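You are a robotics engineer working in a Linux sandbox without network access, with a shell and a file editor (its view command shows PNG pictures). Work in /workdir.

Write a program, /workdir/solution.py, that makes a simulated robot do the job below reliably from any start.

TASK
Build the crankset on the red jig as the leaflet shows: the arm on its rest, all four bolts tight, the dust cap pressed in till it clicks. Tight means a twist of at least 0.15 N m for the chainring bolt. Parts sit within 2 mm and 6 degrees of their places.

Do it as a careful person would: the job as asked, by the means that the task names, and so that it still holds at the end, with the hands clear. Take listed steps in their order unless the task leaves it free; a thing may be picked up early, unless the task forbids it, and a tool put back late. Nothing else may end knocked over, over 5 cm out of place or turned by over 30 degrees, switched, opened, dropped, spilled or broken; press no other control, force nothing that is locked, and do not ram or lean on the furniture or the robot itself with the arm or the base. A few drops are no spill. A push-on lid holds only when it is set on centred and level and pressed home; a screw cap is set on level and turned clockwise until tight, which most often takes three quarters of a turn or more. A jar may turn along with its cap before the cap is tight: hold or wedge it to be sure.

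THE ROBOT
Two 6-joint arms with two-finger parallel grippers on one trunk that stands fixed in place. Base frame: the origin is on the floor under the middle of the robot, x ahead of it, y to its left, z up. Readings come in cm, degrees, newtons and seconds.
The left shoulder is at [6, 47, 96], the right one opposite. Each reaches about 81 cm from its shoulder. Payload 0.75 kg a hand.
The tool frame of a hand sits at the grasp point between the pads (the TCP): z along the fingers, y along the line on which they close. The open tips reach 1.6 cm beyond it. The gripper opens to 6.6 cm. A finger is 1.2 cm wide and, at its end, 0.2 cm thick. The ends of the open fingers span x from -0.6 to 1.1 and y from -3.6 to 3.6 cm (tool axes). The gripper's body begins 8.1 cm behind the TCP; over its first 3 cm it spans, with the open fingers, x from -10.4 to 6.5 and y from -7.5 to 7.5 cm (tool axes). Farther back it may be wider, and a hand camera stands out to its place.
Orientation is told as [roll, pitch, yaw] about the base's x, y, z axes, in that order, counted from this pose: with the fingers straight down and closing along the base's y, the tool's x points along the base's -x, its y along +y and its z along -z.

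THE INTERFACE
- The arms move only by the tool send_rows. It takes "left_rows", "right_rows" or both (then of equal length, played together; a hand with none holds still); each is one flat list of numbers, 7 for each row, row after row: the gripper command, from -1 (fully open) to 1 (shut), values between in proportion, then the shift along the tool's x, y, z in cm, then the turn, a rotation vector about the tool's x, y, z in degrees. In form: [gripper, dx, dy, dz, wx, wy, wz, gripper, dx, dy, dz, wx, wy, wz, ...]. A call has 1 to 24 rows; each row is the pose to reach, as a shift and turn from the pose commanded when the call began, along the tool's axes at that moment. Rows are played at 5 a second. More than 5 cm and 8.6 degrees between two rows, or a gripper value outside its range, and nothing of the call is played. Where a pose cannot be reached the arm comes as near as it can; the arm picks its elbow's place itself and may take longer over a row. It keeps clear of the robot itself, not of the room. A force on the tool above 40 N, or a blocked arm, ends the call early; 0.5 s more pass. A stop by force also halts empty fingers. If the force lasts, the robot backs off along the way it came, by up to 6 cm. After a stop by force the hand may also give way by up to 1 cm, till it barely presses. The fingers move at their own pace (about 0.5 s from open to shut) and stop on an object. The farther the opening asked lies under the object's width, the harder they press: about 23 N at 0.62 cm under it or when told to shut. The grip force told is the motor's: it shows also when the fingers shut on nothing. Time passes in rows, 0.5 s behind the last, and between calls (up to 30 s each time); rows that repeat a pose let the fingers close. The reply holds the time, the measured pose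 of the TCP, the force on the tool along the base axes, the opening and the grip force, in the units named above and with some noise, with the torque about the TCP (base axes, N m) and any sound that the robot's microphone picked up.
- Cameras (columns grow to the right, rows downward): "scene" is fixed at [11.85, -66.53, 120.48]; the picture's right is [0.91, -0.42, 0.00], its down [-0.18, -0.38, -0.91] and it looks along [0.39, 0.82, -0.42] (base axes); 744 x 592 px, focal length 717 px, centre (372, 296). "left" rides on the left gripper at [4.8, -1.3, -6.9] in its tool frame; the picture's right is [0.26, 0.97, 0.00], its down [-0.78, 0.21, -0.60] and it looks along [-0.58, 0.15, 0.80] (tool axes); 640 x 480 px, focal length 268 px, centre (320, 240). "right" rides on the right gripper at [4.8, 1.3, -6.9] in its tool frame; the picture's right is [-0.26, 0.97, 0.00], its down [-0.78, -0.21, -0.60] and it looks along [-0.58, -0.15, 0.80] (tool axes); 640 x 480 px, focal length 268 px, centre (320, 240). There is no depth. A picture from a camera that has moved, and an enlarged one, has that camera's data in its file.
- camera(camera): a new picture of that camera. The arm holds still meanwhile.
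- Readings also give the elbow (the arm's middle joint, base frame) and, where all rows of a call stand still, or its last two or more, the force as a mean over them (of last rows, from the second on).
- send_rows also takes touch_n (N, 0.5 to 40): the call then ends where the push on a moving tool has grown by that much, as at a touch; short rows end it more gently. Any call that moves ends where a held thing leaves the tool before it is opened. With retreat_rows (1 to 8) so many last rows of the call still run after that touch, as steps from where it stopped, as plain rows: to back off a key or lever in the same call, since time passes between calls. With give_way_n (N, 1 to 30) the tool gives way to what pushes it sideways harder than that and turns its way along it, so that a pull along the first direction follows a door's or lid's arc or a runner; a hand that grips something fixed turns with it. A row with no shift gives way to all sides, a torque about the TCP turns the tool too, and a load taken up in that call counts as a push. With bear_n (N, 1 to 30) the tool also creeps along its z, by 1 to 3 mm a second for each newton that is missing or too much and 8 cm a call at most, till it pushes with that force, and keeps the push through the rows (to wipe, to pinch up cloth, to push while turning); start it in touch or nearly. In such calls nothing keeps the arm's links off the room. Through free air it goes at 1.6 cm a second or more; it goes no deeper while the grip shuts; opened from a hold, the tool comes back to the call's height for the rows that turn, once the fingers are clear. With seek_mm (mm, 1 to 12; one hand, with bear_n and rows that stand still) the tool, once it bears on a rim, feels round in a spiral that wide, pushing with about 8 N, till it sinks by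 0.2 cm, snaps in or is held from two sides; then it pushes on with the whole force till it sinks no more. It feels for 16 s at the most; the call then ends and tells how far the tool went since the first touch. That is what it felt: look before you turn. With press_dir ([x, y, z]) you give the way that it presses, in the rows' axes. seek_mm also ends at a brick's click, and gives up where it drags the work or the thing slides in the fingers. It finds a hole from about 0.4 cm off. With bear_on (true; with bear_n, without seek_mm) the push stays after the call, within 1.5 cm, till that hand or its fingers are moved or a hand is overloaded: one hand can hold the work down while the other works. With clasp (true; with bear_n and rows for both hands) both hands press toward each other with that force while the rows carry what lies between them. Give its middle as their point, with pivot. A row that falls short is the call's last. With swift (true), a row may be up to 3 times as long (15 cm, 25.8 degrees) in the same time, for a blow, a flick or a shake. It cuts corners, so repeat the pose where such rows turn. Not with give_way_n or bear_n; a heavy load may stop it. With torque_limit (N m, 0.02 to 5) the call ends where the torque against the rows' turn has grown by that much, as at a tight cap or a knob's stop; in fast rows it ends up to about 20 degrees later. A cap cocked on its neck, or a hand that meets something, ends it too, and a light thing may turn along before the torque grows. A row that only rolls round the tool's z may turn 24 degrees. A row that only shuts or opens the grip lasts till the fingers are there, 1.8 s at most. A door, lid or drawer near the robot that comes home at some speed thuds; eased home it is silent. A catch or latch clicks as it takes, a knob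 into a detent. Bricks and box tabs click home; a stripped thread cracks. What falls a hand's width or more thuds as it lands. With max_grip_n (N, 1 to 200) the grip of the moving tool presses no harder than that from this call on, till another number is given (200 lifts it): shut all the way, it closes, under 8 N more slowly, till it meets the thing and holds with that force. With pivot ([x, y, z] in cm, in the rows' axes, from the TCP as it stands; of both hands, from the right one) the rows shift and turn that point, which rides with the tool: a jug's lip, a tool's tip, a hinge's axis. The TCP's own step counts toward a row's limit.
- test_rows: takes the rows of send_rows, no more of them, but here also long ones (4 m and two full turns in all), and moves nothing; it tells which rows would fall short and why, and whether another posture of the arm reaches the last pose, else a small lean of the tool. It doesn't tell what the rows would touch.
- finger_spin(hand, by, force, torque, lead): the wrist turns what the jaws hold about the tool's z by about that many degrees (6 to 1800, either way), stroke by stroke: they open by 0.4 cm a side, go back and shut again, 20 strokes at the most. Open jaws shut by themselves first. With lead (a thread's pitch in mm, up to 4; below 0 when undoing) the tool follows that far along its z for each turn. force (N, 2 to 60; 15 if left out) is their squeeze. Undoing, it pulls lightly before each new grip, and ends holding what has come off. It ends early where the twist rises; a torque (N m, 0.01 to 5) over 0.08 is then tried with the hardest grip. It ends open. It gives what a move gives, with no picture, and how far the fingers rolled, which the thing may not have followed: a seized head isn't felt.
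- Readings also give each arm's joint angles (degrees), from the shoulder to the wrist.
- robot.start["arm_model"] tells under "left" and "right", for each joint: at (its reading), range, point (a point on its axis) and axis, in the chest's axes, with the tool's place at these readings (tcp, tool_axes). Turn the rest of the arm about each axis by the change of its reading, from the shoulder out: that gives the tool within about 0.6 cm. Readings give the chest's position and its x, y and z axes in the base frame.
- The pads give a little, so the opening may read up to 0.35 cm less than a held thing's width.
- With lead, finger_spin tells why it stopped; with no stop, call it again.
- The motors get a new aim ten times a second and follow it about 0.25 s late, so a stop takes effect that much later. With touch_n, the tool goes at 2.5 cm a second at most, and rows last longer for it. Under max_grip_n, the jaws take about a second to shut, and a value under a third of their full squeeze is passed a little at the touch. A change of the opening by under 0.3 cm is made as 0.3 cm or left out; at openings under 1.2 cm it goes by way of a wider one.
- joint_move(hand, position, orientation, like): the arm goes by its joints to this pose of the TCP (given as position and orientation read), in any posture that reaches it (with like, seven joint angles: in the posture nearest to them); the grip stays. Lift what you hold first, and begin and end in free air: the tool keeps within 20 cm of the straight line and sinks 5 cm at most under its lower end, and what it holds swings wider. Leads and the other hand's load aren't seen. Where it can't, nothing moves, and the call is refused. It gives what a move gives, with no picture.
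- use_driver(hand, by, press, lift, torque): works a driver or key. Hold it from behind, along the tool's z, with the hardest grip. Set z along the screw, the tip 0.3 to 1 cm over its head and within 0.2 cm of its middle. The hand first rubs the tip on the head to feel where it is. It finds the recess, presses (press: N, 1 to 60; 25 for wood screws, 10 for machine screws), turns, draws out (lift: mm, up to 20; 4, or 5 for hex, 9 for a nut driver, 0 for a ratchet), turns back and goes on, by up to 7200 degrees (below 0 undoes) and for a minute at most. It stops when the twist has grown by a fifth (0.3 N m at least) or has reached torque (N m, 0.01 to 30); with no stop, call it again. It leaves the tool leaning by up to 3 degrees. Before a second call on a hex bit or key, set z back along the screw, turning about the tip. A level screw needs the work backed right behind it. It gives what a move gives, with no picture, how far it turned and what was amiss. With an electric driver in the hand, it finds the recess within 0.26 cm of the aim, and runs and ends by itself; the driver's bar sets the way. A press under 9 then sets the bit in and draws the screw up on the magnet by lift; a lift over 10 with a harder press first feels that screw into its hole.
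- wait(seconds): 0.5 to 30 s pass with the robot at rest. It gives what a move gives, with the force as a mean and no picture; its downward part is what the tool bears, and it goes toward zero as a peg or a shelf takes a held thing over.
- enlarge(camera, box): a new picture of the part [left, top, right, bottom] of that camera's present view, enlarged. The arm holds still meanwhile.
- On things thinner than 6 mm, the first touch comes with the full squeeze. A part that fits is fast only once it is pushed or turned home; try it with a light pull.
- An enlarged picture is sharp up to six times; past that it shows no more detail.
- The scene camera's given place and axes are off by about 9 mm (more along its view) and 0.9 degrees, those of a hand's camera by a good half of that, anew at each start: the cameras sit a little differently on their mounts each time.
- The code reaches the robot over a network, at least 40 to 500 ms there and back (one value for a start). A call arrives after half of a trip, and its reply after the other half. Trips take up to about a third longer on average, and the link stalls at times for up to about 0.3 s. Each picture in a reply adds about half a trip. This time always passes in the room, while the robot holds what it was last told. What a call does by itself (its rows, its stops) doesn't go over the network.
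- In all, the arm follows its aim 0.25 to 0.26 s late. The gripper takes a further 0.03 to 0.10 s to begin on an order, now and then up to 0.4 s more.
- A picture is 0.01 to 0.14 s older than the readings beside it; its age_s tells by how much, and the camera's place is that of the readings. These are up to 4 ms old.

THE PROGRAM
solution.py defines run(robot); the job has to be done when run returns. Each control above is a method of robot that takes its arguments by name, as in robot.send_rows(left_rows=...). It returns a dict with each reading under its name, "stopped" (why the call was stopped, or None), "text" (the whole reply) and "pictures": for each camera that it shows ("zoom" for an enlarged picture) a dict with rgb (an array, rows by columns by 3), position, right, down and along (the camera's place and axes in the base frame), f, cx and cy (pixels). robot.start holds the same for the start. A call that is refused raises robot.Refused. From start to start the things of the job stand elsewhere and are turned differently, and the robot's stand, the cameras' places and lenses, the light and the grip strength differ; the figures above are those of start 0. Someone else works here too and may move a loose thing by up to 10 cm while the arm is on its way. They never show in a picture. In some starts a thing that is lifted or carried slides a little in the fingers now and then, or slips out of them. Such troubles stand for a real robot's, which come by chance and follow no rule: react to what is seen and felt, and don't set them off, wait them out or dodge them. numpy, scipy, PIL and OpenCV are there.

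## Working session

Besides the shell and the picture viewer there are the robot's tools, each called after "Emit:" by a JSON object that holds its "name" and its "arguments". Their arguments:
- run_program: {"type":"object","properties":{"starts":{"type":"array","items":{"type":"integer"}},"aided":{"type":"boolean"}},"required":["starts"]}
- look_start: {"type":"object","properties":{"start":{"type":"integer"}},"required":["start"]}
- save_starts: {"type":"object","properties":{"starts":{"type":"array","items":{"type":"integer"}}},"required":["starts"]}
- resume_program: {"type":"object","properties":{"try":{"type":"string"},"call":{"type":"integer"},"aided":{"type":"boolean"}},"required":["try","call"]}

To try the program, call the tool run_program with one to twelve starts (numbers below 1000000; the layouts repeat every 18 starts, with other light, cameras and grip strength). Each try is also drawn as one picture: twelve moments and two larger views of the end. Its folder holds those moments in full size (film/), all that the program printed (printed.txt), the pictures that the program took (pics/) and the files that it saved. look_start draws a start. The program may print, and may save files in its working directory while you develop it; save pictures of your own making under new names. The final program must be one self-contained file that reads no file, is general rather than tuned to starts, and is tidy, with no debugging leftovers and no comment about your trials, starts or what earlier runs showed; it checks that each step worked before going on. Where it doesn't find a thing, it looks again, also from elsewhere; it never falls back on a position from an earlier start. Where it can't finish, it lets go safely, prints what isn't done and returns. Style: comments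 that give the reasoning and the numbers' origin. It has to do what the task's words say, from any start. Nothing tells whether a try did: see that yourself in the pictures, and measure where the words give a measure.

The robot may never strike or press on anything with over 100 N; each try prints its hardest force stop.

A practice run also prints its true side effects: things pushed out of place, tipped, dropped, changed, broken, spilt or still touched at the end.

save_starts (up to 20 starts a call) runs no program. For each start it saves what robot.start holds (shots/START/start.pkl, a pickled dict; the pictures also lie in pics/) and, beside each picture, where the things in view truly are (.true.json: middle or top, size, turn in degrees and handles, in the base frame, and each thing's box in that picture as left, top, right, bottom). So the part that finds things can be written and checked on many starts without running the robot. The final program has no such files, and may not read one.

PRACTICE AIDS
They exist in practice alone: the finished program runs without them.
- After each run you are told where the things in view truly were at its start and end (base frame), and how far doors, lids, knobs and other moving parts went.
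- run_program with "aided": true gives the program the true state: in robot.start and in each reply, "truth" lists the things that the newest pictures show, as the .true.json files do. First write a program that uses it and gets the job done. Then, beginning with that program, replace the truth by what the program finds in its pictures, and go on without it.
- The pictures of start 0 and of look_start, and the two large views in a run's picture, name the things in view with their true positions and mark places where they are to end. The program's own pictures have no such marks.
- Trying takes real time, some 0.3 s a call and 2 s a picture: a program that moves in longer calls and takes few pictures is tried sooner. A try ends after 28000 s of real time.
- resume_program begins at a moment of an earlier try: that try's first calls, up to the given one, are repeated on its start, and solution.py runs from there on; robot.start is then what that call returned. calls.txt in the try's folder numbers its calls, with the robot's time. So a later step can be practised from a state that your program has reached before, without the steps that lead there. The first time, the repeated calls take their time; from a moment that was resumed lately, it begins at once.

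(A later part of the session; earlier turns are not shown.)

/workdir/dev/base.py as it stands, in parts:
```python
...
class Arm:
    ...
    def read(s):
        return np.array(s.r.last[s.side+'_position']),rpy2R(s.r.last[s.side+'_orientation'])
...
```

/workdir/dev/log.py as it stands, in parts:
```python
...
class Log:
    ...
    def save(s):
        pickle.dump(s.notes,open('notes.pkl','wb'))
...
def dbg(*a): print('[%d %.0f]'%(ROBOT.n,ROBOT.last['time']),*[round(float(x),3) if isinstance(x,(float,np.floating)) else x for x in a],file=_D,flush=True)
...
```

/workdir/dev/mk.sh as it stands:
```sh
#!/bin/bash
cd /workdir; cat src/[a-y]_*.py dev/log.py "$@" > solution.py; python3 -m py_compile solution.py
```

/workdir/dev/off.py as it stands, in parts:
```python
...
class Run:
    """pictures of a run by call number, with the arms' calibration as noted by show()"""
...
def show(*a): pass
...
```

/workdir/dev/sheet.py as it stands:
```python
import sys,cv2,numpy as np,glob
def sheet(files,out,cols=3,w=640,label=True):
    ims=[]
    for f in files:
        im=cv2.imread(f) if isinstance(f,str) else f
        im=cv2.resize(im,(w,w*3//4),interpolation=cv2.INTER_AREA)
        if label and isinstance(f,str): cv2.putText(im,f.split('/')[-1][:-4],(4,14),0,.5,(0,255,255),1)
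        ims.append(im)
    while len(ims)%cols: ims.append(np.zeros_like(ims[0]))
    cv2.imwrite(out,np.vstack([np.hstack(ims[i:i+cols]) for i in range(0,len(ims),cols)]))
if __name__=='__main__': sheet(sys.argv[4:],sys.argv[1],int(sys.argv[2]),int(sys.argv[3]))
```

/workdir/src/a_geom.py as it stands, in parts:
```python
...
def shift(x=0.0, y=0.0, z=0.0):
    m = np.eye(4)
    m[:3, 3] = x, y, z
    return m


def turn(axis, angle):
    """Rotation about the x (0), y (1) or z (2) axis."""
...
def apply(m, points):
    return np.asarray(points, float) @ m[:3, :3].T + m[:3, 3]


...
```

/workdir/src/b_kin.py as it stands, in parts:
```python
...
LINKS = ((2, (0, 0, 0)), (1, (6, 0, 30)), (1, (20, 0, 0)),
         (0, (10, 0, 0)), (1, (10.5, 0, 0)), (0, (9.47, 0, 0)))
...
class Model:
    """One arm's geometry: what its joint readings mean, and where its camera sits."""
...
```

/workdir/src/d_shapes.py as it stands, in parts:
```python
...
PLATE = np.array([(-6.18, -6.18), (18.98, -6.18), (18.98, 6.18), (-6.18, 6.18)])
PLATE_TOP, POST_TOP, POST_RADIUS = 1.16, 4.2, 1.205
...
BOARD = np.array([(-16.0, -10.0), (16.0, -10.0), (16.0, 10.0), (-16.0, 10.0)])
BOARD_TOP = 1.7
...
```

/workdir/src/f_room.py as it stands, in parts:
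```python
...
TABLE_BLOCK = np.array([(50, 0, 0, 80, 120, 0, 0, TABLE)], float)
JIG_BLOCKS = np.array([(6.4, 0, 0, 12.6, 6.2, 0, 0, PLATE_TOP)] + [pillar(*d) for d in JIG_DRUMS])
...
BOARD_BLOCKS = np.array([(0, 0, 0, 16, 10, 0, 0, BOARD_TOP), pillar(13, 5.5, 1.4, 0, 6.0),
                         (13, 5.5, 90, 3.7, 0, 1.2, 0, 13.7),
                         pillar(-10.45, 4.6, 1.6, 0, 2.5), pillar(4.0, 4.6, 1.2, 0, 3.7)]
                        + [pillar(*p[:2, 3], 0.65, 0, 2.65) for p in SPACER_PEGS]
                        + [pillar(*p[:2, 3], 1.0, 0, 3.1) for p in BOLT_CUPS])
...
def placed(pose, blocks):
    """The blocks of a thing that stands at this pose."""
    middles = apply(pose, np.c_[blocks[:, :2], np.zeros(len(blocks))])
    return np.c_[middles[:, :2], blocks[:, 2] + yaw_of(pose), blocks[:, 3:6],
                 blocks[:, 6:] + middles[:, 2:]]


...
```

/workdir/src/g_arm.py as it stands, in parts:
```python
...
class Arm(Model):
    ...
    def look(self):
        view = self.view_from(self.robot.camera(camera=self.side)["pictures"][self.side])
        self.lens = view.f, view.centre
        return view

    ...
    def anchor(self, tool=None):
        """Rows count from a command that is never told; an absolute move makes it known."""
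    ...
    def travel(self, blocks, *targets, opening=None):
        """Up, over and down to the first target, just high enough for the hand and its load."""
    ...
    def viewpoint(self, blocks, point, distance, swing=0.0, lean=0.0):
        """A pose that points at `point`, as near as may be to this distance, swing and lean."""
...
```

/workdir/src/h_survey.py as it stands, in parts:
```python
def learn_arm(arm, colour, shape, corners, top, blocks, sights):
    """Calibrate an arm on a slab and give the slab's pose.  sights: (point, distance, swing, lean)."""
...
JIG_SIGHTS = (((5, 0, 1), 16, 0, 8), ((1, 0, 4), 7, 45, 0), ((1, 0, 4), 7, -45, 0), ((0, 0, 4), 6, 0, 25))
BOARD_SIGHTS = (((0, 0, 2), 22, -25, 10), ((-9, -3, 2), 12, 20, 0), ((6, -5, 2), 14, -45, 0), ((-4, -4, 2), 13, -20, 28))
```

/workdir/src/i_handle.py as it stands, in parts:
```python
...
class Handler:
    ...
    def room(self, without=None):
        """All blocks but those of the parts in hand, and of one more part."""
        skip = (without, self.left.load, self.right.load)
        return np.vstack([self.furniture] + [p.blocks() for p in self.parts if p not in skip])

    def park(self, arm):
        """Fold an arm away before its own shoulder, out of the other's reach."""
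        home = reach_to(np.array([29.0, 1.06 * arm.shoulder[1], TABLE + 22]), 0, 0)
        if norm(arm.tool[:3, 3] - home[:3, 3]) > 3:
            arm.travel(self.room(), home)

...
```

Emit:
{"name": "run_program", "arguments": {"starts": [1,14,0], "aided": true}}

```text
start 1: the program ran to its end; ended at 271 s after 187 calls; force stops 0; side effects: none; picture: runs/019_start1/film.png
truly, at the start (base frame, cm): small chainring middle [50.9, 40.0, 77.0], turned -82.0 degrees; large chainring middle [48.3, 58.2, 77.0], turned -82.0 degrees; crank middle [52.9, -16.4, 77.8], turned -91.0 degrees; sleeve nut middle [32.9, 2.6, 74.8], turned -2.0 degrees; chainring spacer middle [44.7, -18.0, 76.9], turned -91.0 degrees; sleeve nut middle [33.3, 12.0, 74.8], turned -25.0 degrees; chainring spacer middle [44.6, -22.0, 76.9], turned -91.0 degrees; sleeve nut middle [35.0, -15.1, 74.8], turned 180.0 degrees; chainring spacer middle [44.6, -26.0, 76.9], turned -91.0 degrees; sleeve nut middle [41.5, -35.0, 76.5], turned 33.0 degrees; chainring spacer middle [44.5, -30.0, 76.9], turned -91.0 degrees; dust cap middle [36.2, -37.1, 74.6], turned 18.0 degrees; chainring bolt middle [40.6, -6.0, 76.9], turned -91.0 degrees; chainring bolt middle [40.6, -10.0, 76.9], turned -91.0 degrees; chainring bolt middle [44.8, -6.0, 76.9], turned -91.0 degrees; chainring bolt middle [44.8, -10.0, 76.9], turned -91.0 degrees
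truly, at the end (base frame, cm): small chainring middle [50.9, 40.0, 77.0], turned -82.0 degrees; large chainring middle [48.3, 58.2, 77.0], turned -82.0 degrees; crank middle [52.9, -16.4, 77.8], turned -91.0 degrees; sleeve nut middle [32.9, 2.6, 74.8], turned -2.0 degrees; chainring spacer middle [44.7, -18.0, 76.9], turned -91.0 degrees; sleeve nut middle [44.6, 25.3, 74.7], turned 23.0 degrees; chainring spacer middle [44.6, -22.0, 76.9], turned -91.0 degrees; sleeve nut middle [35.0, -15.1, 74.8], turned 180.0 degrees; chainring spacer middle [44.6, -26.0, 76.9], turned -91.0 degrees; sleeve nut middle [41.5, -35.0, 76.5], turned 33.0 degrees; chainring spacer middle [44.5, -30.0, 76.9], turned -91.0 degrees; dust cap middle [36.2, -37.1, 74.6], turned 18.0 degrees; chainring bolt middle [40.6, -10.0, 76.9], turned -91.0 degrees; chainring bolt middle [44.8, -6.0, 76.9], turned -91.0 degrees; chainring bolt middle [44.8, -10.0, 76.9], turned -91.0 degrees; crank jig middle [53.0, 15.0, 77.2], turned -90.0 degrees

start 14: the program ran to its end; ended at 130 s after 64 calls; force stops 0; side effects: none; picture: runs/019_start14/film.png
truly, at the start (base frame, cm): small chainring middle [53.6, 39.7, 77.0], turned -96.0 degrees; large chainring middle [55.4, 58.0, 77.0], turned -96.0 degrees; crank middle [57.3, -13.2, 77.8], turned -91.0 degrees; sleeve nut middle [39.9, -9.7, 74.8], turned 142.0 degrees; chainring spacer middle [49.1, -14.9, 76.9], turned -91.0 degrees; sleeve nut middle [39.8, 13.2, 74.8], turned -137.0 degrees; chainring spacer middle [49.0, -18.9, 76.9], turned -91.0 degrees; sleeve nut middle [43.0, 9.0, 74.8], turned 80.0 degrees; chainring spacer middle [49.0, -22.9, 76.9], turned -91.0 degrees; sleeve nut middle [38.7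, -32.4, 74.8], turned -11.0 degrees; chainring spacer middle [48.9, -26.9, 76.9], turned -91.0 degrees; dust cap middle [41.3, -2.3, 74.6], turned 165.0 degrees; chainring bolt middle [45.0, -2.8, 76.9], turned -91.0 degrees; chainring bolt middle [45.0, -6.8, 76.9], turned -91.0 degrees; chainring bolt middle [49.2, -2.9, 76.9], turned -91.0 degrees; chainring bolt middle [49.2, -6.9, 76.9], turned -91.0 degrees
truly, at the end (base frame, cm): small chainring middle [53.6, 39.7, 77.0], turned -96.0 degrees; large chainring middle [55.4, 58.0, 77.0], turned -96.0 degrees; crank middle [57.3, -13.2, 77.8], turned -91.0 degrees; sleeve nut middle [39.9, -9.7, 74.8], turned 142.0 degrees; chainring spacer middle [49.1, -14.9, 76.9], turned -91.0 degrees; chainring spacer middle [49.0, -18.9, 76.9], turned -91.0 degrees; sleeve nut middle [43.0, 9.0, 74.8], turned 80.0 degrees; chainring spacer middle [49.0, -22.9, 76.9], turned -91.0 degrees; sleeve nut middle [38.7, -32.4, 74.8], turned -11.0 degrees; chainring spacer middle [48.9, -26.9, 76.9], turned -91.0 degrees; dust cap middle [41.3, -2.3, 74.6], turned 165.0 degrees; chainring bolt middle [45.0, -6.8, 76.9], turned -91.0 degrees; chainring bolt middle [49.2, -6.9, 76.9], turned -91.0 degrees; crank jig middle [58.0, 15.0, 77.2], turned -90.0 degrees; chainring board middle [54.5, 49.6, 75.4], turned -96.0 degrees; crankset leaflet middle [88.5, 16.2, 87.3], turned -88.0 degrees

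start 0: the program ran to its end; ended at 166 s after 77 calls; force stops 0; side effects: none; picture: runs/019_start0/film.png
truly, at the start (base frame, cm): small chainring middle [57.9, 48.0, 77.0], turned -82.0 degrees; large chainring middle [55.3, 66.2, 77.0], turned -82.0 degrees; crank middle [56.0, -9.6, 77.8], turned -88.0 degrees; sleeve nut middle [44.2, -19.3, 76.5], turned -52.0 degrees; chainring spacer middle [47.8, -11.6, 76.9], turned -88.0 degrees; sleeve nut middle [37.9, -16.3, 74.8], turned -145.0 degrees; chainring spacer middle [48.0, -15.6, 76.9], turned -88.0 degrees; sleeve nut middle [38.6, -6.7, 74.8], turned -4.0 degrees; chainring spacer middle [48.1, -19.6, 76.9], turned -88.0 degrees; sleeve nut middle [43.6, -29.1, 76.5], turned 33.0 degrees; chainring spacer middle [48.2, -23.6, 76.9], turned -88.0 degrees; dust cap middle [46.2, 18.7, 74.6], turned 4.0 degrees; chainring bolt middle [43.3, 0.2, 76.9], turned -88.0 degrees; chainring bolt middle [43.4, -3.8, 76.9], turned -88.0 degrees; chainring bolt middle [47.4, 0.4, 76.9], turned -88.0 degrees; chainring bolt middle [47.6, -3.6, 76.9], turned -88.0 degrees
truly, at the end (base frame, cm): small chainring middle [57.9, 48.0, 77.0], turned -82.0 degrees; large chainring middle [55.3, 66.2, 77.0], turned -82.0 degrees; crank middle [56.0, -9.6, 77.8], turned -88.0 degrees; sleeve nut middle [44.2, -19.3, 76.5], turned -52.0 degrees; chainring spacer middle [47.8, -11.6, 76.9], turned -88.0 degrees; sleeve nut middle [37.9, -16.3, 74.8], turned -145.0 degrees; chainring spacer middle [48.0, -15.6, 76.9], turned -88.0 degrees; sleeve nut middle [55.2, 28.0, 77.3], turned 117.0 degrees; sleeve nut middle [43.6, -29.1, 76.5], turned 33.0 degrees; dust cap middle [46.2, 18.7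, 74.6], turned 4.0 degrees; chainring bolt middle [55.2, 28.0, 76.3], turned -25.0 degrees; chainring bolt middle [43.4, -3.8, 76.9], turned -88.0 degrees; chainring bolt middle [47.4, 0.4, 76.9], turned -88.0 degrees; chainring bolt middle [47.6, -3.6, 76.9], turned -88.0 degrees; crank jig middle [58.0, 20.0, 77.2], turned -90.0 degrees; chainring board middle [56.5, 57.8, 75.4], turned -82.0 degrees
```

```bash
cd /workdir; for s in 1 14 0; do echo "#### $s"; grep -v -e sight -e grasp -e load runs/019_start$s/dbg.txt | cut -c1-250 | sed 's/F \[.*\] T/T/'; done
```

```text
#### 1
[11 17] left [ 0.    0.01 -0.11 -1.03 -1.27  0.36] [52.86 21.46 73.88] -90.4 [0.33 0.23 0.28 0.22 0.25] [0.79 0.87 0.95 0.92 0.81]
[15 24]      tap [1.06 0.16 2.29] -0.093
[16 25]      tap [-2.61  0.12 -1.64] -0.093
[17 27]      tap [-0.13 -0.13 -0.22] 0.009
[18 28]   gripped [-0.02  0.   -0.02  0.01] width 0.87 32.3
[21 32]   mark 0.655 [-0.02 -0.01 -0.04 -0.01 -0.   -0.03] tilt 0.318
[22 34]      tap [-0.12  0.32 -0.31] -0.228
[23 36]      tap [-0.7   0.32  0.59] 0.272
[24 37]      tap [-0.44  0.33  1.19] 0.273
[25 39]      tap [-0.59  0.04 -0.7 ] -0.025
[26 41]      tap [ 0.47  0.24 -0.9 ] -0.024
[28 42]   mark 0.768 [-0.02 -0.01  0.    0.02  0.   -0.02] tilt 1.704
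[30 44]      tap [ 0.78  0.05 -0.61] -0.235
[31 46]      tap [-0.46  0.11  1.58] 0.158
[38 56]   gripped [ 0.02 -0.05 -0.07 -0.06] width 1.06 32.7
[41 60]   mark 0.934 [-0.03 -0.02  0.11 -0.    0.03 -0.  ] tilt 2.925
[43 63]      tap [-1.05 -0.03  2.63] 0.139
[49 73] at 69.9 T [0.2, 0.26, -0.03] w 2.46 0.0 [-0.5 -0.2  0.1]  (([49.3, 25.1, 80.3], 0, -62.0, [79.4, 81.3]), (0, 30.0, [78.0, 79.7]), np.float64(0.8163265306122449), array([-0.01, -0.02,  0.07]))
[51 77] stroke 0 at -70.2 T [-0.06, 0.09, 0.05] w 2.32 0.0 [-0.5  1.3 -1.1]  (([49.3, 25.0, 80.3], 1, 160.0, [79.4, 81.3]), (1, 27.0, [78.0, 79.7]), np.float64(0.826530612244898), array([-0.02,  0.02,  0.13]))
[53 82] stroke 1 at -70.1 T [-0.01, -0.27, -0.07] w 2.25 0.1 [ 0.3  0.2 -2. ]  (([49.3, 25.2, 80.3], 3, 23.0, [79.3, 81.3]), (3, 27.0, [78.0, 79.8]), np.float64(0.826530612244898), array([-0.03,  0.13,  0.17]))
[55 87] stroke 2 at -70.0 T [-0.07, 0.02, 0.07] w 2.32 0.1 [ 0.2  0.8 -0.3]  (([49.3, 25.1, 80.2], 1, -114.0, [79.2, 81.2]), (1, 27.0, [78.0, 79.7]), np.float64(0.826530612244898), array([-0.04,  0.06,  0.11]))
[57 92] stroke 3 at -70.2 T [0.03, 0.33, 0.09] w 2.3 0.0 [-0.4  1.3 -2.4]  (([49.3, 25.2, 80.2], 2, 109.0, [79.3, 81.2]), (2, 27.0, [78.1, 79.8]), np.float64(0.8367346938775511), array([-0.03,  0.11,  0.2 ]))
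[59 97] stroke 4 at -70.0 T [0.01, 0.23, 0.09] w 2.35 0.0 [ 0.1  0.9 -0.9]  (([49.3, 24.9, 80.2], 5, -26.0, [79.2, 81.2]), (5, 27.0, [78.0, 79.9]), np.float64(0.8061224489795918), array([-0.02, -0.1 ,  0.24]))
[61 102] stroke 5 at -70.1 T [0.07, 0.36, 0.05] w 2.35 0.0 [-0.   1.7 -0.5]  (([49.3, 25.1, 80.0], 0, -164.0, [79.1, 81.0]), (0, 29.0, [78.0, 79.7]), np.float64(0.9183673469387755), array([-0.01,  0.05,  0.1 ]))
[63 106] stroke 6 at -69.9 T [0.08, 0.3, 0.1] w 2.3 0.0 [ 0.   1.7 -0.6]  (([49.3, 25.0, 80.0], 1, 60.0, [79.0, 81.0]), (1, 27.0, [78.0, 79.7]), np.float64(0.8469387755102041), array([-0.03,  0.04,  0.14]))
[65 111] stroke 7 at -70.0 T [-0.15, -0.09, 0.08] w 2.32 0.1 [ 0.1  1.1 -0.6]  (([49.3, 25.2, 80.0], 4, -76.0, [79.0, 81.0]), (4, 27.0, [78.0, 79.8]), np.float64(0.8877551020408163), array([-0.04,  0.11,  0.14]))
[67 116] stroke 8 at -69.8 T [0.01, 0.21, 0.06] w 2.25 0.2 [-1.   1.4 -0.2]  (([49.3, 25.1, 79.9], 0, 149.0, [79.0, 80.9]), (0, 27.0, [78.0, 79.7]), np.float64(0.9081632653061225), array([-0.02,  0.05,  0.08]))
[69 121] stroke 9 at -70.2 T [-0.13, -0.04, 0.08] w 2.32 0.1 [-0.2  1.9 -0.7]  (([49.3, 25.1, 80.0], 1, 10.0, [79.0, 80.9]), (1, 27.0, [78.1, 79.8]), np.float64(0.826530612244898), array([-0.06,  0.05,  0.18]))
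[71 126] stroke 10 at -70.0 T [0.06, 0.3, 0.09] w 2.3 0.2 [ 0.4  1.5 -1.5]  (([49.3, 25.1, 79.8], 0, -125.0, [78.9, 80.8]), (0, 28.0, [78.0, 79.7]), np.float64(0.8877551020408163), array([-0.02,  0.07,  0.11]))
[73 131] stroke 11 at -70.4 T [0.07, 0.07, -0.02] w 2.32 0.0 [ 0.3  1.1 -0.2]  (([49.3, 25.1, 79.8], 1, 99.0, [78.8, 80.8]), (1, 27.0, [78.0, 79.7]), np.float64(0.8877551020408163), array([-0.04,  0.09,  0.15]))
[75 136] stroke 12 at -69.8 T [0.09, 0.32, 0.11] w 2.25 0.1 [ 0.4  1.7 -0. ]  (([49.3, 25.0, 79.7], 1, -37.0, [78.8, 80.7]), (1, 27.0, [78.0, 79.7]), np.float64(0.8673469387755102), array([-0.03,  0.01,  0.14]))
[77 140] stroke 13 at -70.2 T [0.02, -0.04, 0.01] w 2.3 0.1 [0.3 1.7 0.5]  (([49.3, 25.1, 79.7], 2, -174.0, [78.8, 80.7]), (2, 27.0, [78.0, 79.8]), np.float64(0.8673469387755102), array([-0.04,  0.08,  0.15]))
[79 145] stroke 14 at -70.0 T [0.06, 0.29, 0.08] w 2.3 0.1 [-0.2  2.3 -1.1]  (([49.3, 25.1, 79.6], 0, 49.0, [78.7, 80.6]), (0, 27.0, [78.0, 79.7]), np.float64(0.8673469387755102), array([-0.03,  0.04,  0.13]))
[81 150] stroke 15 at -70.1 T [0.08, 0.29, 0.12] w 2.32 0.1 [-0.3  1.4 -0.2]  (([49.3, 25.0, 79.6], 2, -44.0, [78.6, 80.6]), (2, 25.0, [78.0, 79.7]), np.float64(0.7653061224489796), array([-0.01,  0.01,  0.12]))
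[83 155] stroke 16 at -70.1 T [0.1, 0.33, 0.1] w 2.32 0.1 [-0.4  1.8 -0.1]  (([49.3, 25.1, 79.6], 2, -44.0, [78.7, 80.6]), (2, 25.0, [78.0, 79.8]), np.float64(0.8367346938775511), array([-0.02,  0.08,  0.1 ]))
[107 179] grip 18 15.9
[107 179] 
 [[ 37  33  29  25  22  17  13  10   5   2  -2  -6 -10 -14 -18 -22 -27 -30 -35 -38 -42]
 [  2   4  -9 -10  -1  -7  -8 -13 -13 -14  -3  -9 -19 -15 -12  -4 -10 -10 -11 -13 -10]
 [  1   3   5   6   7   6   5   8   4   8   7   5  10  12  10   8   5   6   3   6   7]
 [124 122 122 122 120 120 117 117 117 120 122 122 122 122 124 124 124 122 122 120 117]]
[109 181]     (([49.3, 25.1, 79.7], 1, -45.0, [78.7, 80.7]), (1, 25.0, [78.1, 79.8]), np.float64(0.7959183673469388), array([-0.06,  0.05,  0.17]))
[133 204] grip 24 17.6
[133 204] 
 [[ 37  33  29  25  22  18  14  10   6   2  -2  -6 -10 -14 -18 -22 -26 -31 -34 -38 -42]
 [  3 -12   0  -2 -13 -16  -5  -5 -16 -12  -9 -19 -14 -16 -16 -13 -13   1 -12 -12  -8]
 [  0   5   2   3   9   7  10   6   7   7   7  10  11  13  12  10  10   2   5   7   9]
 [124 122 122 122 120 117 117 117 117 117 120 122 122 122 122 124 122 122 122 120 117]]
[135 206]     (([49.3, 25.1, 79.6], 0, -45.0, [78.7, 80.6]), (0, 25.0, [78.0, 79.7]), np.float64(0.8775510204081632), array([-0.04,  0.03,  0.11]))
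[159 229] grip 200 33.3
[159 229] 
 [[ 38  34  30  25  22  18  14  10   6   2  -2  -6 -10 -14 -19 -23 -27 -30 -34 -39 -43]
 [-12 -13 -10  -7  -4  -9 -21  -9 -17 -14 -19 -12 -17 -11  -2 -15   2 -12  -6   2 -11]
 [  5  10   8   9   7   9   9   9  10   9  14  12  16  13   4   6   3   8   8   4   6]
 [122 122 120 120 117 117 115 115 115 115 115 115 117 117 117 117 117 117 117 117 117]]
[161 231]     (([49.3, 25.1, 79.8], 0, -86.0, [78.9, 80.8]), (0, -14.0, [78.2, 79.9]), np.float64(0.8469387755102041), array([-0.01,  0.02,  0.33]))
[172 242] free
 [[ 37  33  29  25  21  17  13   9   5   1]
 [ -8  -1  -9  -8  -8  -6  -7  -4   4  -8]
 [  1   3   4   5   5   3   2   4   0   3]
 [228 228 228 228 228 228 228 228 228 228]]
[174 247] limit 0.15 at -69.7 T [0.03, 0.23, 0.07] w 2.3 0.0 [-0.5  1.4 -0.5]  (([49.1, 25.1, 79.7], 14, 134.0, [78.6, 80.9]), (14, -152.0, [77.9, 80.1]), np.float64(0.41836734693877553), array([-0.23, -0.02,  0.15]))
[176 251] limit 0.2 at -70.0 T [-0.01, 0.23, 0.09] w 2.25 0.0 [-0.6  1.1 -0.3]  (([49.3, 25.3, 79.7], 16, -2.0, [78.6, 80.9]), (16, 69.0, [77.9, 80.1]), np.float64(0.336734693877551), array([ 0.01,  0.13, -0.01]))
[178 256] limit 0.25 at -69.8 T [0.09, 0.33, 0.08] w 2.25 0.1 [-0.7  1.8 -0.4]  (([49.3, 25.1, 79.8], 7, -128.0, [78.8, 80.9]), (7, -56.0, [78.1, 80.0]), np.float64(0.7857142857142857), array([-0.01, -0.03,  0.22]))
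[180 260] limit 0.3 at -70.1 T [-0.01, 0.26, 0.05] w 2.3 0.1 [-0.9  0.9 -1. ]  (([45.1, 24.3, 75.9], 8, -66.0, [74.9, 77.0]), (8, 7.0, [74.2, 76.2]), np.float64(0.14285714285714285), array([-0.06,  0.04, -0.1 ]))
[183 266] spin 0.15 ['time: 266.0', 'fingers rolled: 0.0', 'strokes: 0', 'stopped: the jaws are shut, and hold nothing'] (([44.3, 25.9, 74.7], 92, -166.0, [73.8, 75.5]), (92, 23.0, [73.6, 75.8]), np.float64(0.14285714285714285), array([-0.  , -0.04, 
[185 268] spin 0.4 ['time: 268.5', 'fingers rolled: 0.0', 'strokes: 0', 'stopped: the jaws are shut, and hold nothing'] (([44.3, 25.9, 74.7], 92, -166.0, [73.8, 75.5]), (92, 23.0, [73.6, 75.8]), np.float64(0.14285714285714285), array([ 0.01, -0.04,  
#### 14
[11 19] left [ 0.   -0.06  0.26  1.75  1.05 -2.61] [58.19 21.44 74.05] -89.5 [0.2  0.25 0.2  0.22 0.23] [0.85 0.9  0.99 0.95 0.91]
[15 26]   gripped [0.2  0.02 0.07 0.43] width 0.87 32.9
[18 30]   mark 0.696 [ 0.01  0.06 -0.01 -0.   -0.01 -0.  ] tilt 0.318
[19 32]      tap [0.71 0.33 2.13] -0.101
[26 42]   gripped [-0.02 -0.09  0.08  0.03] width 1.18 33.3
[29 46]   mark 0.816 [-0.03 -0.08  0.05 -0.03 -0.02  0.  ] tilt 1.697
[31 49]      tap [-0.2  -0.06  3.18] 0.18
[36 58] at 70.2 T [0.2, 0.24, -0.03] w 2.46 0.1 [ 1.2 -0.4  0.1]  (([54.3, 25.1, 80.3], 0, -61.0, [79.4, 81.3]), (0, -90.0, [78.0, 79.7]), np.float64(0.8979591836734694), array([ 0.07, -0.06,  0.14]))
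[38 62] stroke 0 at -70.0 T [-0.08, -0.19, 0.04] w 2.32 0.1 [-0.   0.9 -1.5]  (([54.3, 25.0, 80.3], 2, 162.0, [79.4, 81.3]), (2, -93.0, [78.0, 79.8]), np.float64(0.8775510204081632), array([0.03, 0.  , 0.17]))
[40 68] stroke 1 at -70.2 T [0.11, -0.01, 0.0] w 2.27 0.1 [-0.2  0.4 -2.3]  (([54.3, 25.1, 80.3], 0, 31.0, [79.3, 81.2]), (0, -150.0, [78.0, 79.7]), np.float64(0.9285714285714286), array([0.08, 0.04, 0.12]))
[42 73] stroke 2 at -69.9 T [0.07, 0.29, 0.06] w 2.3 0.0 [-0.3  1.9 -1.4]  (([54.3, 25.1, 80.2], 0, -104.0, [79.3, 81.2]), (0, -149.0, [78.0, 79.7]), np.float64(0.9387755102040817), array([0.08, 0.05, 0.12]))
[44 78] stroke 3 at -70.1 T [0.01, 0.24, 0.07] w 2.3 0.0 [-0.2  1.  -1.6]  (([54.3, 25.1, 80.3], 1, 117.0, [79.4, 81.3]), (1, -154.0, [78.1, 79.9]), np.float64(0.9387755102040817), array([0.08, 0.09, 0.29]))
[46 83] stroke 4 at -70.0 T [0.08, 0.06, 0.0] w 2.32 0.0 [-0.1  0.7 -1.7]  (([54.3, 25.1, 80.4], 1, -19.0, [79.4, 81.4]), (1, 78.0, [78.2, 79.9]), np.float64(0.9285714285714286), array([0.07, 0.06, 0.42]))
[48 88] stroke 5 at -70.1 T [-0.16, -0.06, 0.06] w 2.27 0.0 [ 0.2 -0.8 -0.9]  (([54.5, 25.0, 80.4], 11, -157.0, [79.3, 81.5]), (11, -61.0, [78.0, 80.1]), np.float64(0.30612244897959184), array([ 0.24, -0.1 ,  0.15]))
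[50 94] stroke 6 at -69.8 T [-0.11, -0.28, 0.0] w 2.3 0.0 [ 0.2  0.4 -1.1]  (([54.3, 25.2, 80.4], 2, 61.0, [79.4, 81.4]), (2, 158.0, [78.2, 79.9]), np.float64(0.8673469387755102), array([0.06, 0.07, 0.42]))
[52 99] stroke 7 at -69.9 T [0.01, 0.03, 0.01] w 2.32 0.1 [ 0.2  0.2 -0.8]  (([54.5, 24.8, 80.3], 12, -72.0, [79.2, 81.4]), (12, 27.0, [78.0, 80.0]), np.float64(0.19387755102040816), array([ 0.14,  0.11, -0.12]))
[54 104] stroke 8 at -70.1 T [-0.07, -0.32, -0.02] w 2.24 0.2 [-1.2  0.1 -1.2]  (([54.3, 25.1, 80.2], 1, 154.0, [79.3, 81.2]), (1, 27.0, [78.1, 79.8]), np.float64(0.8979591836734694), array([0.09, 0.03, 0.42]))
[56 109] stroke 9 at -69.9 T [-0.22, -0.23, 0.1] w 2.35 0.0 [-1.1  0.7 -1.4]  (([54.3, 25.1, 80.2], 1, 19.0, [79.2, 81.1]), (1, 27.0, [78.1, 79.8]), np.float64(0.8979591836734694), array([0.09, 0.05, 0.42]))
[58 114] stroke 10 at -70.1 T [0.01, 0.32, 0.02] w 2.3 0.0 [ 0.5  0.  -1.3]  (([54.3, 25.1, 80.3], 6, -117.0, [79.3, 81.3]), (6, -104.0, [78.1, 80.0]), np.float64(0.4897959183673469), array([ 0.13, -0.06,  0.23]))
[60 119] stroke 11 at -70.2 T [0.05, 0.1, 0.04] w 2.32 0.0 [-1.  -0.1 -1.3]  (([54.3, 25.1, 80.3], 6, 102.0, [79.3, 81.3]), (6, 117.0, [78.2, 80.0]), np.float64(0.336734693877551), array([ 0.14, -0.11,  0.35]))
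[62 124] stroke 12 at -70.0 T [0.21, 0.22, -0.06] w 2.24 0.0 [ 0.3 -0.3 -1.1]  (([54.5, 25.3, 80.3], 11, -36.0, [79.2, 81.3]), (11, -22.0, [78.0, 80.1]), np.float64(0.3163265306122449), array([0.33, 0.03, 0.05]))
[64 130] stroke 13 at -70.2 T [0.08, 0.3, 0.03] w 2.3 0.0 [ 0.1 -0.4 -1.4]  (([49.9, 26.3, 74.7], 91, -39.0, [73.7, 75.6]), (91, -39.0, [73.6, 75.8]), np.float64(0.07142857142857142), array([-0.13, -0.11,  0.05]))
[64 130] MISHAP fell
#### 0
[11 20] left [-0.   -0.1   0.18  0.62 -0.25  3.05] [58.09 26.37 73.99] -89.8 [0.25 0.23 0.31 0.27 0.35] [0.85 0.86 0.94 0.9  0.84]
[15 28]   gripped [ 0.11 -0.15  0.1  -0.4 ] width 0.9 23.3
[18 34]   mark 0.756 [-0.    0.03 -0.02 -0.02 -0.01 -0.02] tilt 0.051
[19 37]      tap [-1.21 -0.44 -0.55] -0.058
[20 38]      tap [ 0.32 -0.05  2.18] -0.128
[27 48]   gripped [-0.12 -0.1   0.05 -0.25] width 1.17 22.8
[30 53]   mark 0.921 [-0.03 -0.06  0.11 -0.04 -0.01  0.  ] tilt 3.111
[32 56]      tap [-0.59  0.14  2.92] -0.023
[37 66] at 70.2 T [0.11, 0.2, -0.01] w 2.46 0.1 [-0.4 -0.7 -0. ]  (([54.3, 30.1, 80.3], 0, -59.0, [79.4, 81.3]), (0, 30.0, [78.0, 79.7]), np.float64(0.7959183673469388), array([ 0.04, -0.04,  0.1 ]))
[39 70] stroke 0 at -69.8 T [0.06, 0.23, 0.01] w 2.35 0.1 [-0.5  0.1 -1.3]  (([54.3, 30.1, 80.3], 1, 165.0, [79.4, 81.3]), (1, 27.0, [78.0, 79.7]), np.float64(0.8163265306122449), array([0.04, 0.08, 0.12]))
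[41 75] stroke 1 at -70.2 T [-0.14, -0.09, 0.03] w 2.25 0.0 [-1.   0.2 -1.6]  (([54.3, 30.1, 80.3], 1, 28.0, [79.3, 81.3]), (1, 27.0, [78.1, 79.8]), np.float64(0.8469387755102041), array([0.04, 0.11, 0.15]))
[43 80] stroke 2 at -69.9 T [0.06, 0.2, 0.03] w 2.3 0.0 [-0.2  0.8 -1.8]  (([54.3, 30.0, 80.3], 1, -107.0, [79.3, 81.2]), (1, 27.0, [78.0, 79.8]), np.float64(0.7551020408163265), array([0.02, 0.03, 0.17]))
[45 85] stroke 3 at -70.0 T [-0.03, 0.21, -0.01] w 2.3 0.1 [-1.1  1.2 -1.9]  (([54.3, 30.2, 80.2], 2, 114.0, [79.2, 81.2]), (2, 27.0, [78.0, 79.8]), np.float64(0.8775510204081632), array([0.03, 0.1 , 0.19]))
[47 90] stroke 4 at -69.9 T [-0.09, -0.06, 0.04] w 2.25 0.1 [-0.3  0.2 -1.7]  (([54.3, 30.1, 80.1], 1, -22.0, [79.2, 81.1]), (1, 27.0, [78.0, 79.7]), np.float64(0.7857142857142857), array([0.02, 0.1 , 0.14]))
[49 95] stroke 5 at -69.8 T [0.1, 0.21, 0.02] w 2.32 0.1 [-0.2  0.  -1.8]  (([54.3, 30.1, 80.1], 1, -159.0, [79.2, 81.1]), (1, 27.0, [78.0, 79.8]), np.float64(0.8877551020408163), array([0.02, 0.08, 0.17]))
[51 100] stroke 6 at -69.9 T [-0.1, 0.04, 0.05] w 2.3 0.0 [-0.9  0.7 -1.7]  (([54.3, 30.1, 80.1], 1, 62.0, [79.1, 81.0]), (1, 27.0, [78.1, 79.8]), np.float64(0.8163265306122449), array([0.06, 0.08, 0.2 ]))
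[53 105] stroke 7 at -70.3 T [0.04, -0.2, -0.05] w 2.32 0.0 [-0.6  1.  -1.6]  (([54.3, 30.1, 80.0], 0, -71.0, [79.1, 81.0]), (0, 27.0, [78.1, 79.8]), np.float64(0.8775510204081632), array([0.04, 0.07, 0.19]))
[55 110] stroke 8 at -70.2 T [0.05, 0.26, 0.06] w 2.25 0.1 [-0.4  0.4 -1. ]  (([54.3, 30.1, 80.0], 1, 150.0, [79.1, 81.0]), (1, 27.0, [78.1, 79.8]), np.float64(0.8979591836734694), array([0.03, 0.11, 0.23]))
[57 115] stroke 9 at -69.9 T [0.07, 0.13, -0.05] w 2.3 0.1 [-0.3  0.6 -1.2]  (([54.3, 30.1, 80.0], 1, 15.0, [79.0, 80.9]), (1, 27.0, [78.1, 79.8]), np.float64(0.8775510204081632), array([0.04, 0.07, 0.22]))
[59 120] stroke 10 at -70.0 T [-0.04, 0.13, 0.05] w 2.3 0.1 [-0.9  0.7 -2.1]  (([54.3, 30.2, 80.0], 3, -123.0, [79.0, 81.0]), (3, 21.0, [78.2, 80.0]), np.float64(0.8775510204081632), array([0.03, 0.11, 0.31]))
[61 125] stroke 11 at -69.9 T [-0.08, -0.22, 0.04] w 2.35 0.0 [-0.5  0.4 -1.7]  (([54.2, 29.9, 79.9], 14, 101.0, [78.8, 81.1]), (14, -88.0, [77.9, 80.1]), np.float64(0.3673469387755102), array([-0.09, -0.24,  0.23]))
[63 130] stroke 12 at -70.2 T [-0.08, 0.07, 0.04] w 2.32 0.1 [-0.9  0.6 -1.8]  (([54.3, 30.4, 80.0], 16, -41.0, [78.8, 81.1]), (16, 132.0, [77.9, 80.1]), np.float64(0.47959183673469385), array([ 0.08,  0.2 , -0.25]))
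[65 135] stroke 13 at -70.0 T [-0.18, -0.19, 0.05] w 2.3 0.1 [-0.1  0.9 -1.2]  (([54.3, 30.1, 80.1], 4, -175.0, [79.1, 81.1]), (4, -2.0, [78.2, 80.0]), np.float64(0.6530612244897959), array([ 0.07, -0.03,  0.37]))
[67 140] stroke 14 at -70.0 T [-0.06, -0.06, 0.03] w 2.32 0.1 [-1.   1.2 -1.5]  (([54.0, 29.8, 80.0], 16, 44.0, [78.9, 81.1]), (16, -142.0, [78.0, 80.1]), np.float64(0.08163265306122448), array([ 0.01,  0.16, -0.01]))
[69 145] stroke 15 at -69.9 T [-0.1, -0.22, 0.01] w 2.25 0.1 [-0.   0.5 -1.9]  (([54.2, 30.3, 79.9], 14, -94.0, [78.8, 81.1]), (14, 90.0, [77.9, 80.1]), np.float64(0.6632653061224489), array([-0.04,  0.16,  0.01]))
[71 150] stroke 16 at -70.1 T [-0.08, 0.03, 0.09] w 2.32 0.1 [-1.1  0.6 -1.8]  (([54.6, 30.0, 79.9], 15, 129.0, [78.8, 81.1]), (15, -46.0, [77.9, 80.1]), np.float64(0.09183673469387756), array([-0.05,  0.08, -0.09]))
[73 155] stroke 17 at -70.0 T [-0.06, -0.18, 0.05] w 2.3 0.1 [ 0.2  0.9 -1.7]  (([54.1, 29.9, 79.9], 16, -9.0, [78.8, 81.1]), (16, -167.0, [77.9, 80.1]), np.float64(0.41836734693877553), array([-0.21, -0.24,  0.38]))
[75 160] stroke 18 at -70.1 T [-0.13, -0.13, 0.02] w 2.25 0.0 [ 0.1  0.7 -1. ]  (([54.3, 30.4, 79.9], 16, -146.0, [78.8, 81.1]), (16, 67.0, [77.9, 80.1]), np.float64(0.4489795918367347), array([ 0.12,  0.2 , -0.16]))
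[77 166] stroke 19 at -70.2 T [0.02, -0.26, -0.04] w 2.32 0.0 [ 0.6  0.3 -1.7]  (([55.2, 28.0, 76.3], 180, -25.0, [75.4, 77.3]), (180, 117.0, [76.5, 78.1]), np.float64(0.16326530612244897), array([ 0.16, -0.31,  0.35]))
[77 166] MISHAP fell
```

```bash
cd /workdir
cat > /tmp/a.py <<'E'
exec(open('/workdir/dev/off.py').read())
def jac(sh,q):
    m=shift(*sh); P=[];Z=[]
    for (axis,link),a in zip(LINKS,q-np.array([0,0,90,0,0,0])):
        P.append(m[:3,3]); Z.append(m[:3,axis]); m=m@turn(axis,a)@shift(*link)
    return np.array([np.r_[np.cross(z,m[:3,3]-p)/100,z] for p,z in zip(P,Z)])
for d in ('013_start1','012_start5','012_start12','019_start0'):
    R=Run(d); byt={r['time']:r for n,k,r in R.log if 'left_position' in r}; X=[];Y=[]
    for n in R.notes:
        if n[0]!='go' or n[7] not in byt: continue
        r=byt[n[7]]; s=n[1]; sh=Model(s).shoulder
        X.append(n[6]-n[4]); Y.append(jac(sh,n[4])@np.r_[r[s+'_contact_force'],r[s+'_ft_torque']])
    X,Y=np.array(X),np.array(Y); print(d,len(X))
    for j in range(6):
        k=np.polyfit(X[:,j],Y[:,j],1); print('  ',j,'Nm/deg %.3f at0 %.2f res %.3f sdx %.2f'%(k[0],k[1],np.std(Y[:,j]-np.polyval(k,X[:,j])),X[:,j].std()))
E
python3 /tmp/a.py
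```

```text
013_start1 34
   0 Nm/deg -0.413 at0 0.01 res 0.404 sdx 0.19
   1 Nm/deg -1.104 at0 -0.84 res 1.364 sdx 0.60
   2 Nm/deg -2.857 at0 -1.23 res 1.943 sdx 0.61
   3 Nm/deg -0.211 at0 -0.01 res 0.133 sdx 0.23
   4 Nm/deg 0.265 at0 0.31 res 1.624 sdx 0.36
   5 Nm/deg 0.061 at0 0.02 res 0.047 sdx 0.37
012_start5 33
   0 Nm/deg 0.063 at0 0.04 res 0.355 sdx 0.15
   1 Nm/deg -1.552 at0 -1.43 res 1.042 sdx 0.72
   2 Nm/deg -2.935 at0 -0.60 res 1.603 sdx 0.45
   3 Nm/deg -0.167 at0 0.02 res 0.098 sdx 0.27
   4 Nm/deg 0.351 at0 0.28 res 1.344 sdx 0.37
   5 Nm/deg 0.045 at0 0.00 res 0.048 sdx 0.28
012_start12 33
   0 Nm/deg -0.295 at0 0.05 res 0.216 sdx 0.25
   1 Nm/deg -1.463 at0 -0.99 res 0.824 sdx 0.56
   2 Nm/deg -3.252 at0 -0.99 res 1.017 sdx 0.43
   3 Nm/deg 0.036 at0 0.01 res 0.098 sdx 0.31
   4 Nm/deg 0.455 at0 0.14 res 0.916 sdx 0.31
   5 Nm/deg 0.014 at0 0.01 res 0.050 sdx 0.42
019_start0 13
   0 Nm/deg -0.640 at0 0.02 res 0.454 sdx 0.15
   1 Nm/deg -1.255 at0 -1.09 res 1.638 sdx 0.39
   2 Nm/deg -8.281 at0 -1.09 res 1.415 sdx 0.33
   3 Nm/deg -0.184 at0 -0.00 res 0.088 sdx 0.20
   4 Nm/deg 2.648 at0 1.33 res 1.739 sdx 0.21
   5 Nm/deg 0.013 at0 -0.02 res 0.056 sdx 0.26
```

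```bash
cd /workdir
cat > dev/e15.py <<'E'
def run(robot):
    robot=Log(robot)
    try:
        H=Handler(robot); R,L=H.right,H.left
        R.anchor(); H.park(R)
        H.J=J=learn_arm(L,redness,jig_shape,PLATE,PLATE_TOP,JIG_BLOCKS,JIG_SIGHTS); H.furniture=np.vstack([TABLE_BLOCK,placed(J,JIG_BLOCKS)])
        def see(a,F,pts):
            for x,y,d in pts:
                p=a.viewpoint(H.room(),apply(F,(x,y,0)),d)
                if p is None: dbg('no view',x,y); continue
                a.travel(H.room(),p); v=a.look(); show('over',v,(jig_shape if a is L else board_shape,F))
        see(L,J,[(17,-14,15),(3,-14,15),(-20,-6,18),(-36,-6,18)]); H.park(L)
        H.B=B=learn_arm(R,woodness,board_shape,BOARD,BOARD_TOP,BOARD_BLOCKS,BOARD_SIGHTS)
        H.furniture=np.vstack([H.furniture,placed(B,BOARD_BLOCKS)])
        see(R,B,[(-10,-12,16),(10,-12,16),(10,8,18),(-10,8,16)])
    except Mishap as e: dbg('MISHAP',e)
    finally: robot.save()
E
dev/mk.sh dev/e10.py dev/e15.py
```

```text
(no output)
```

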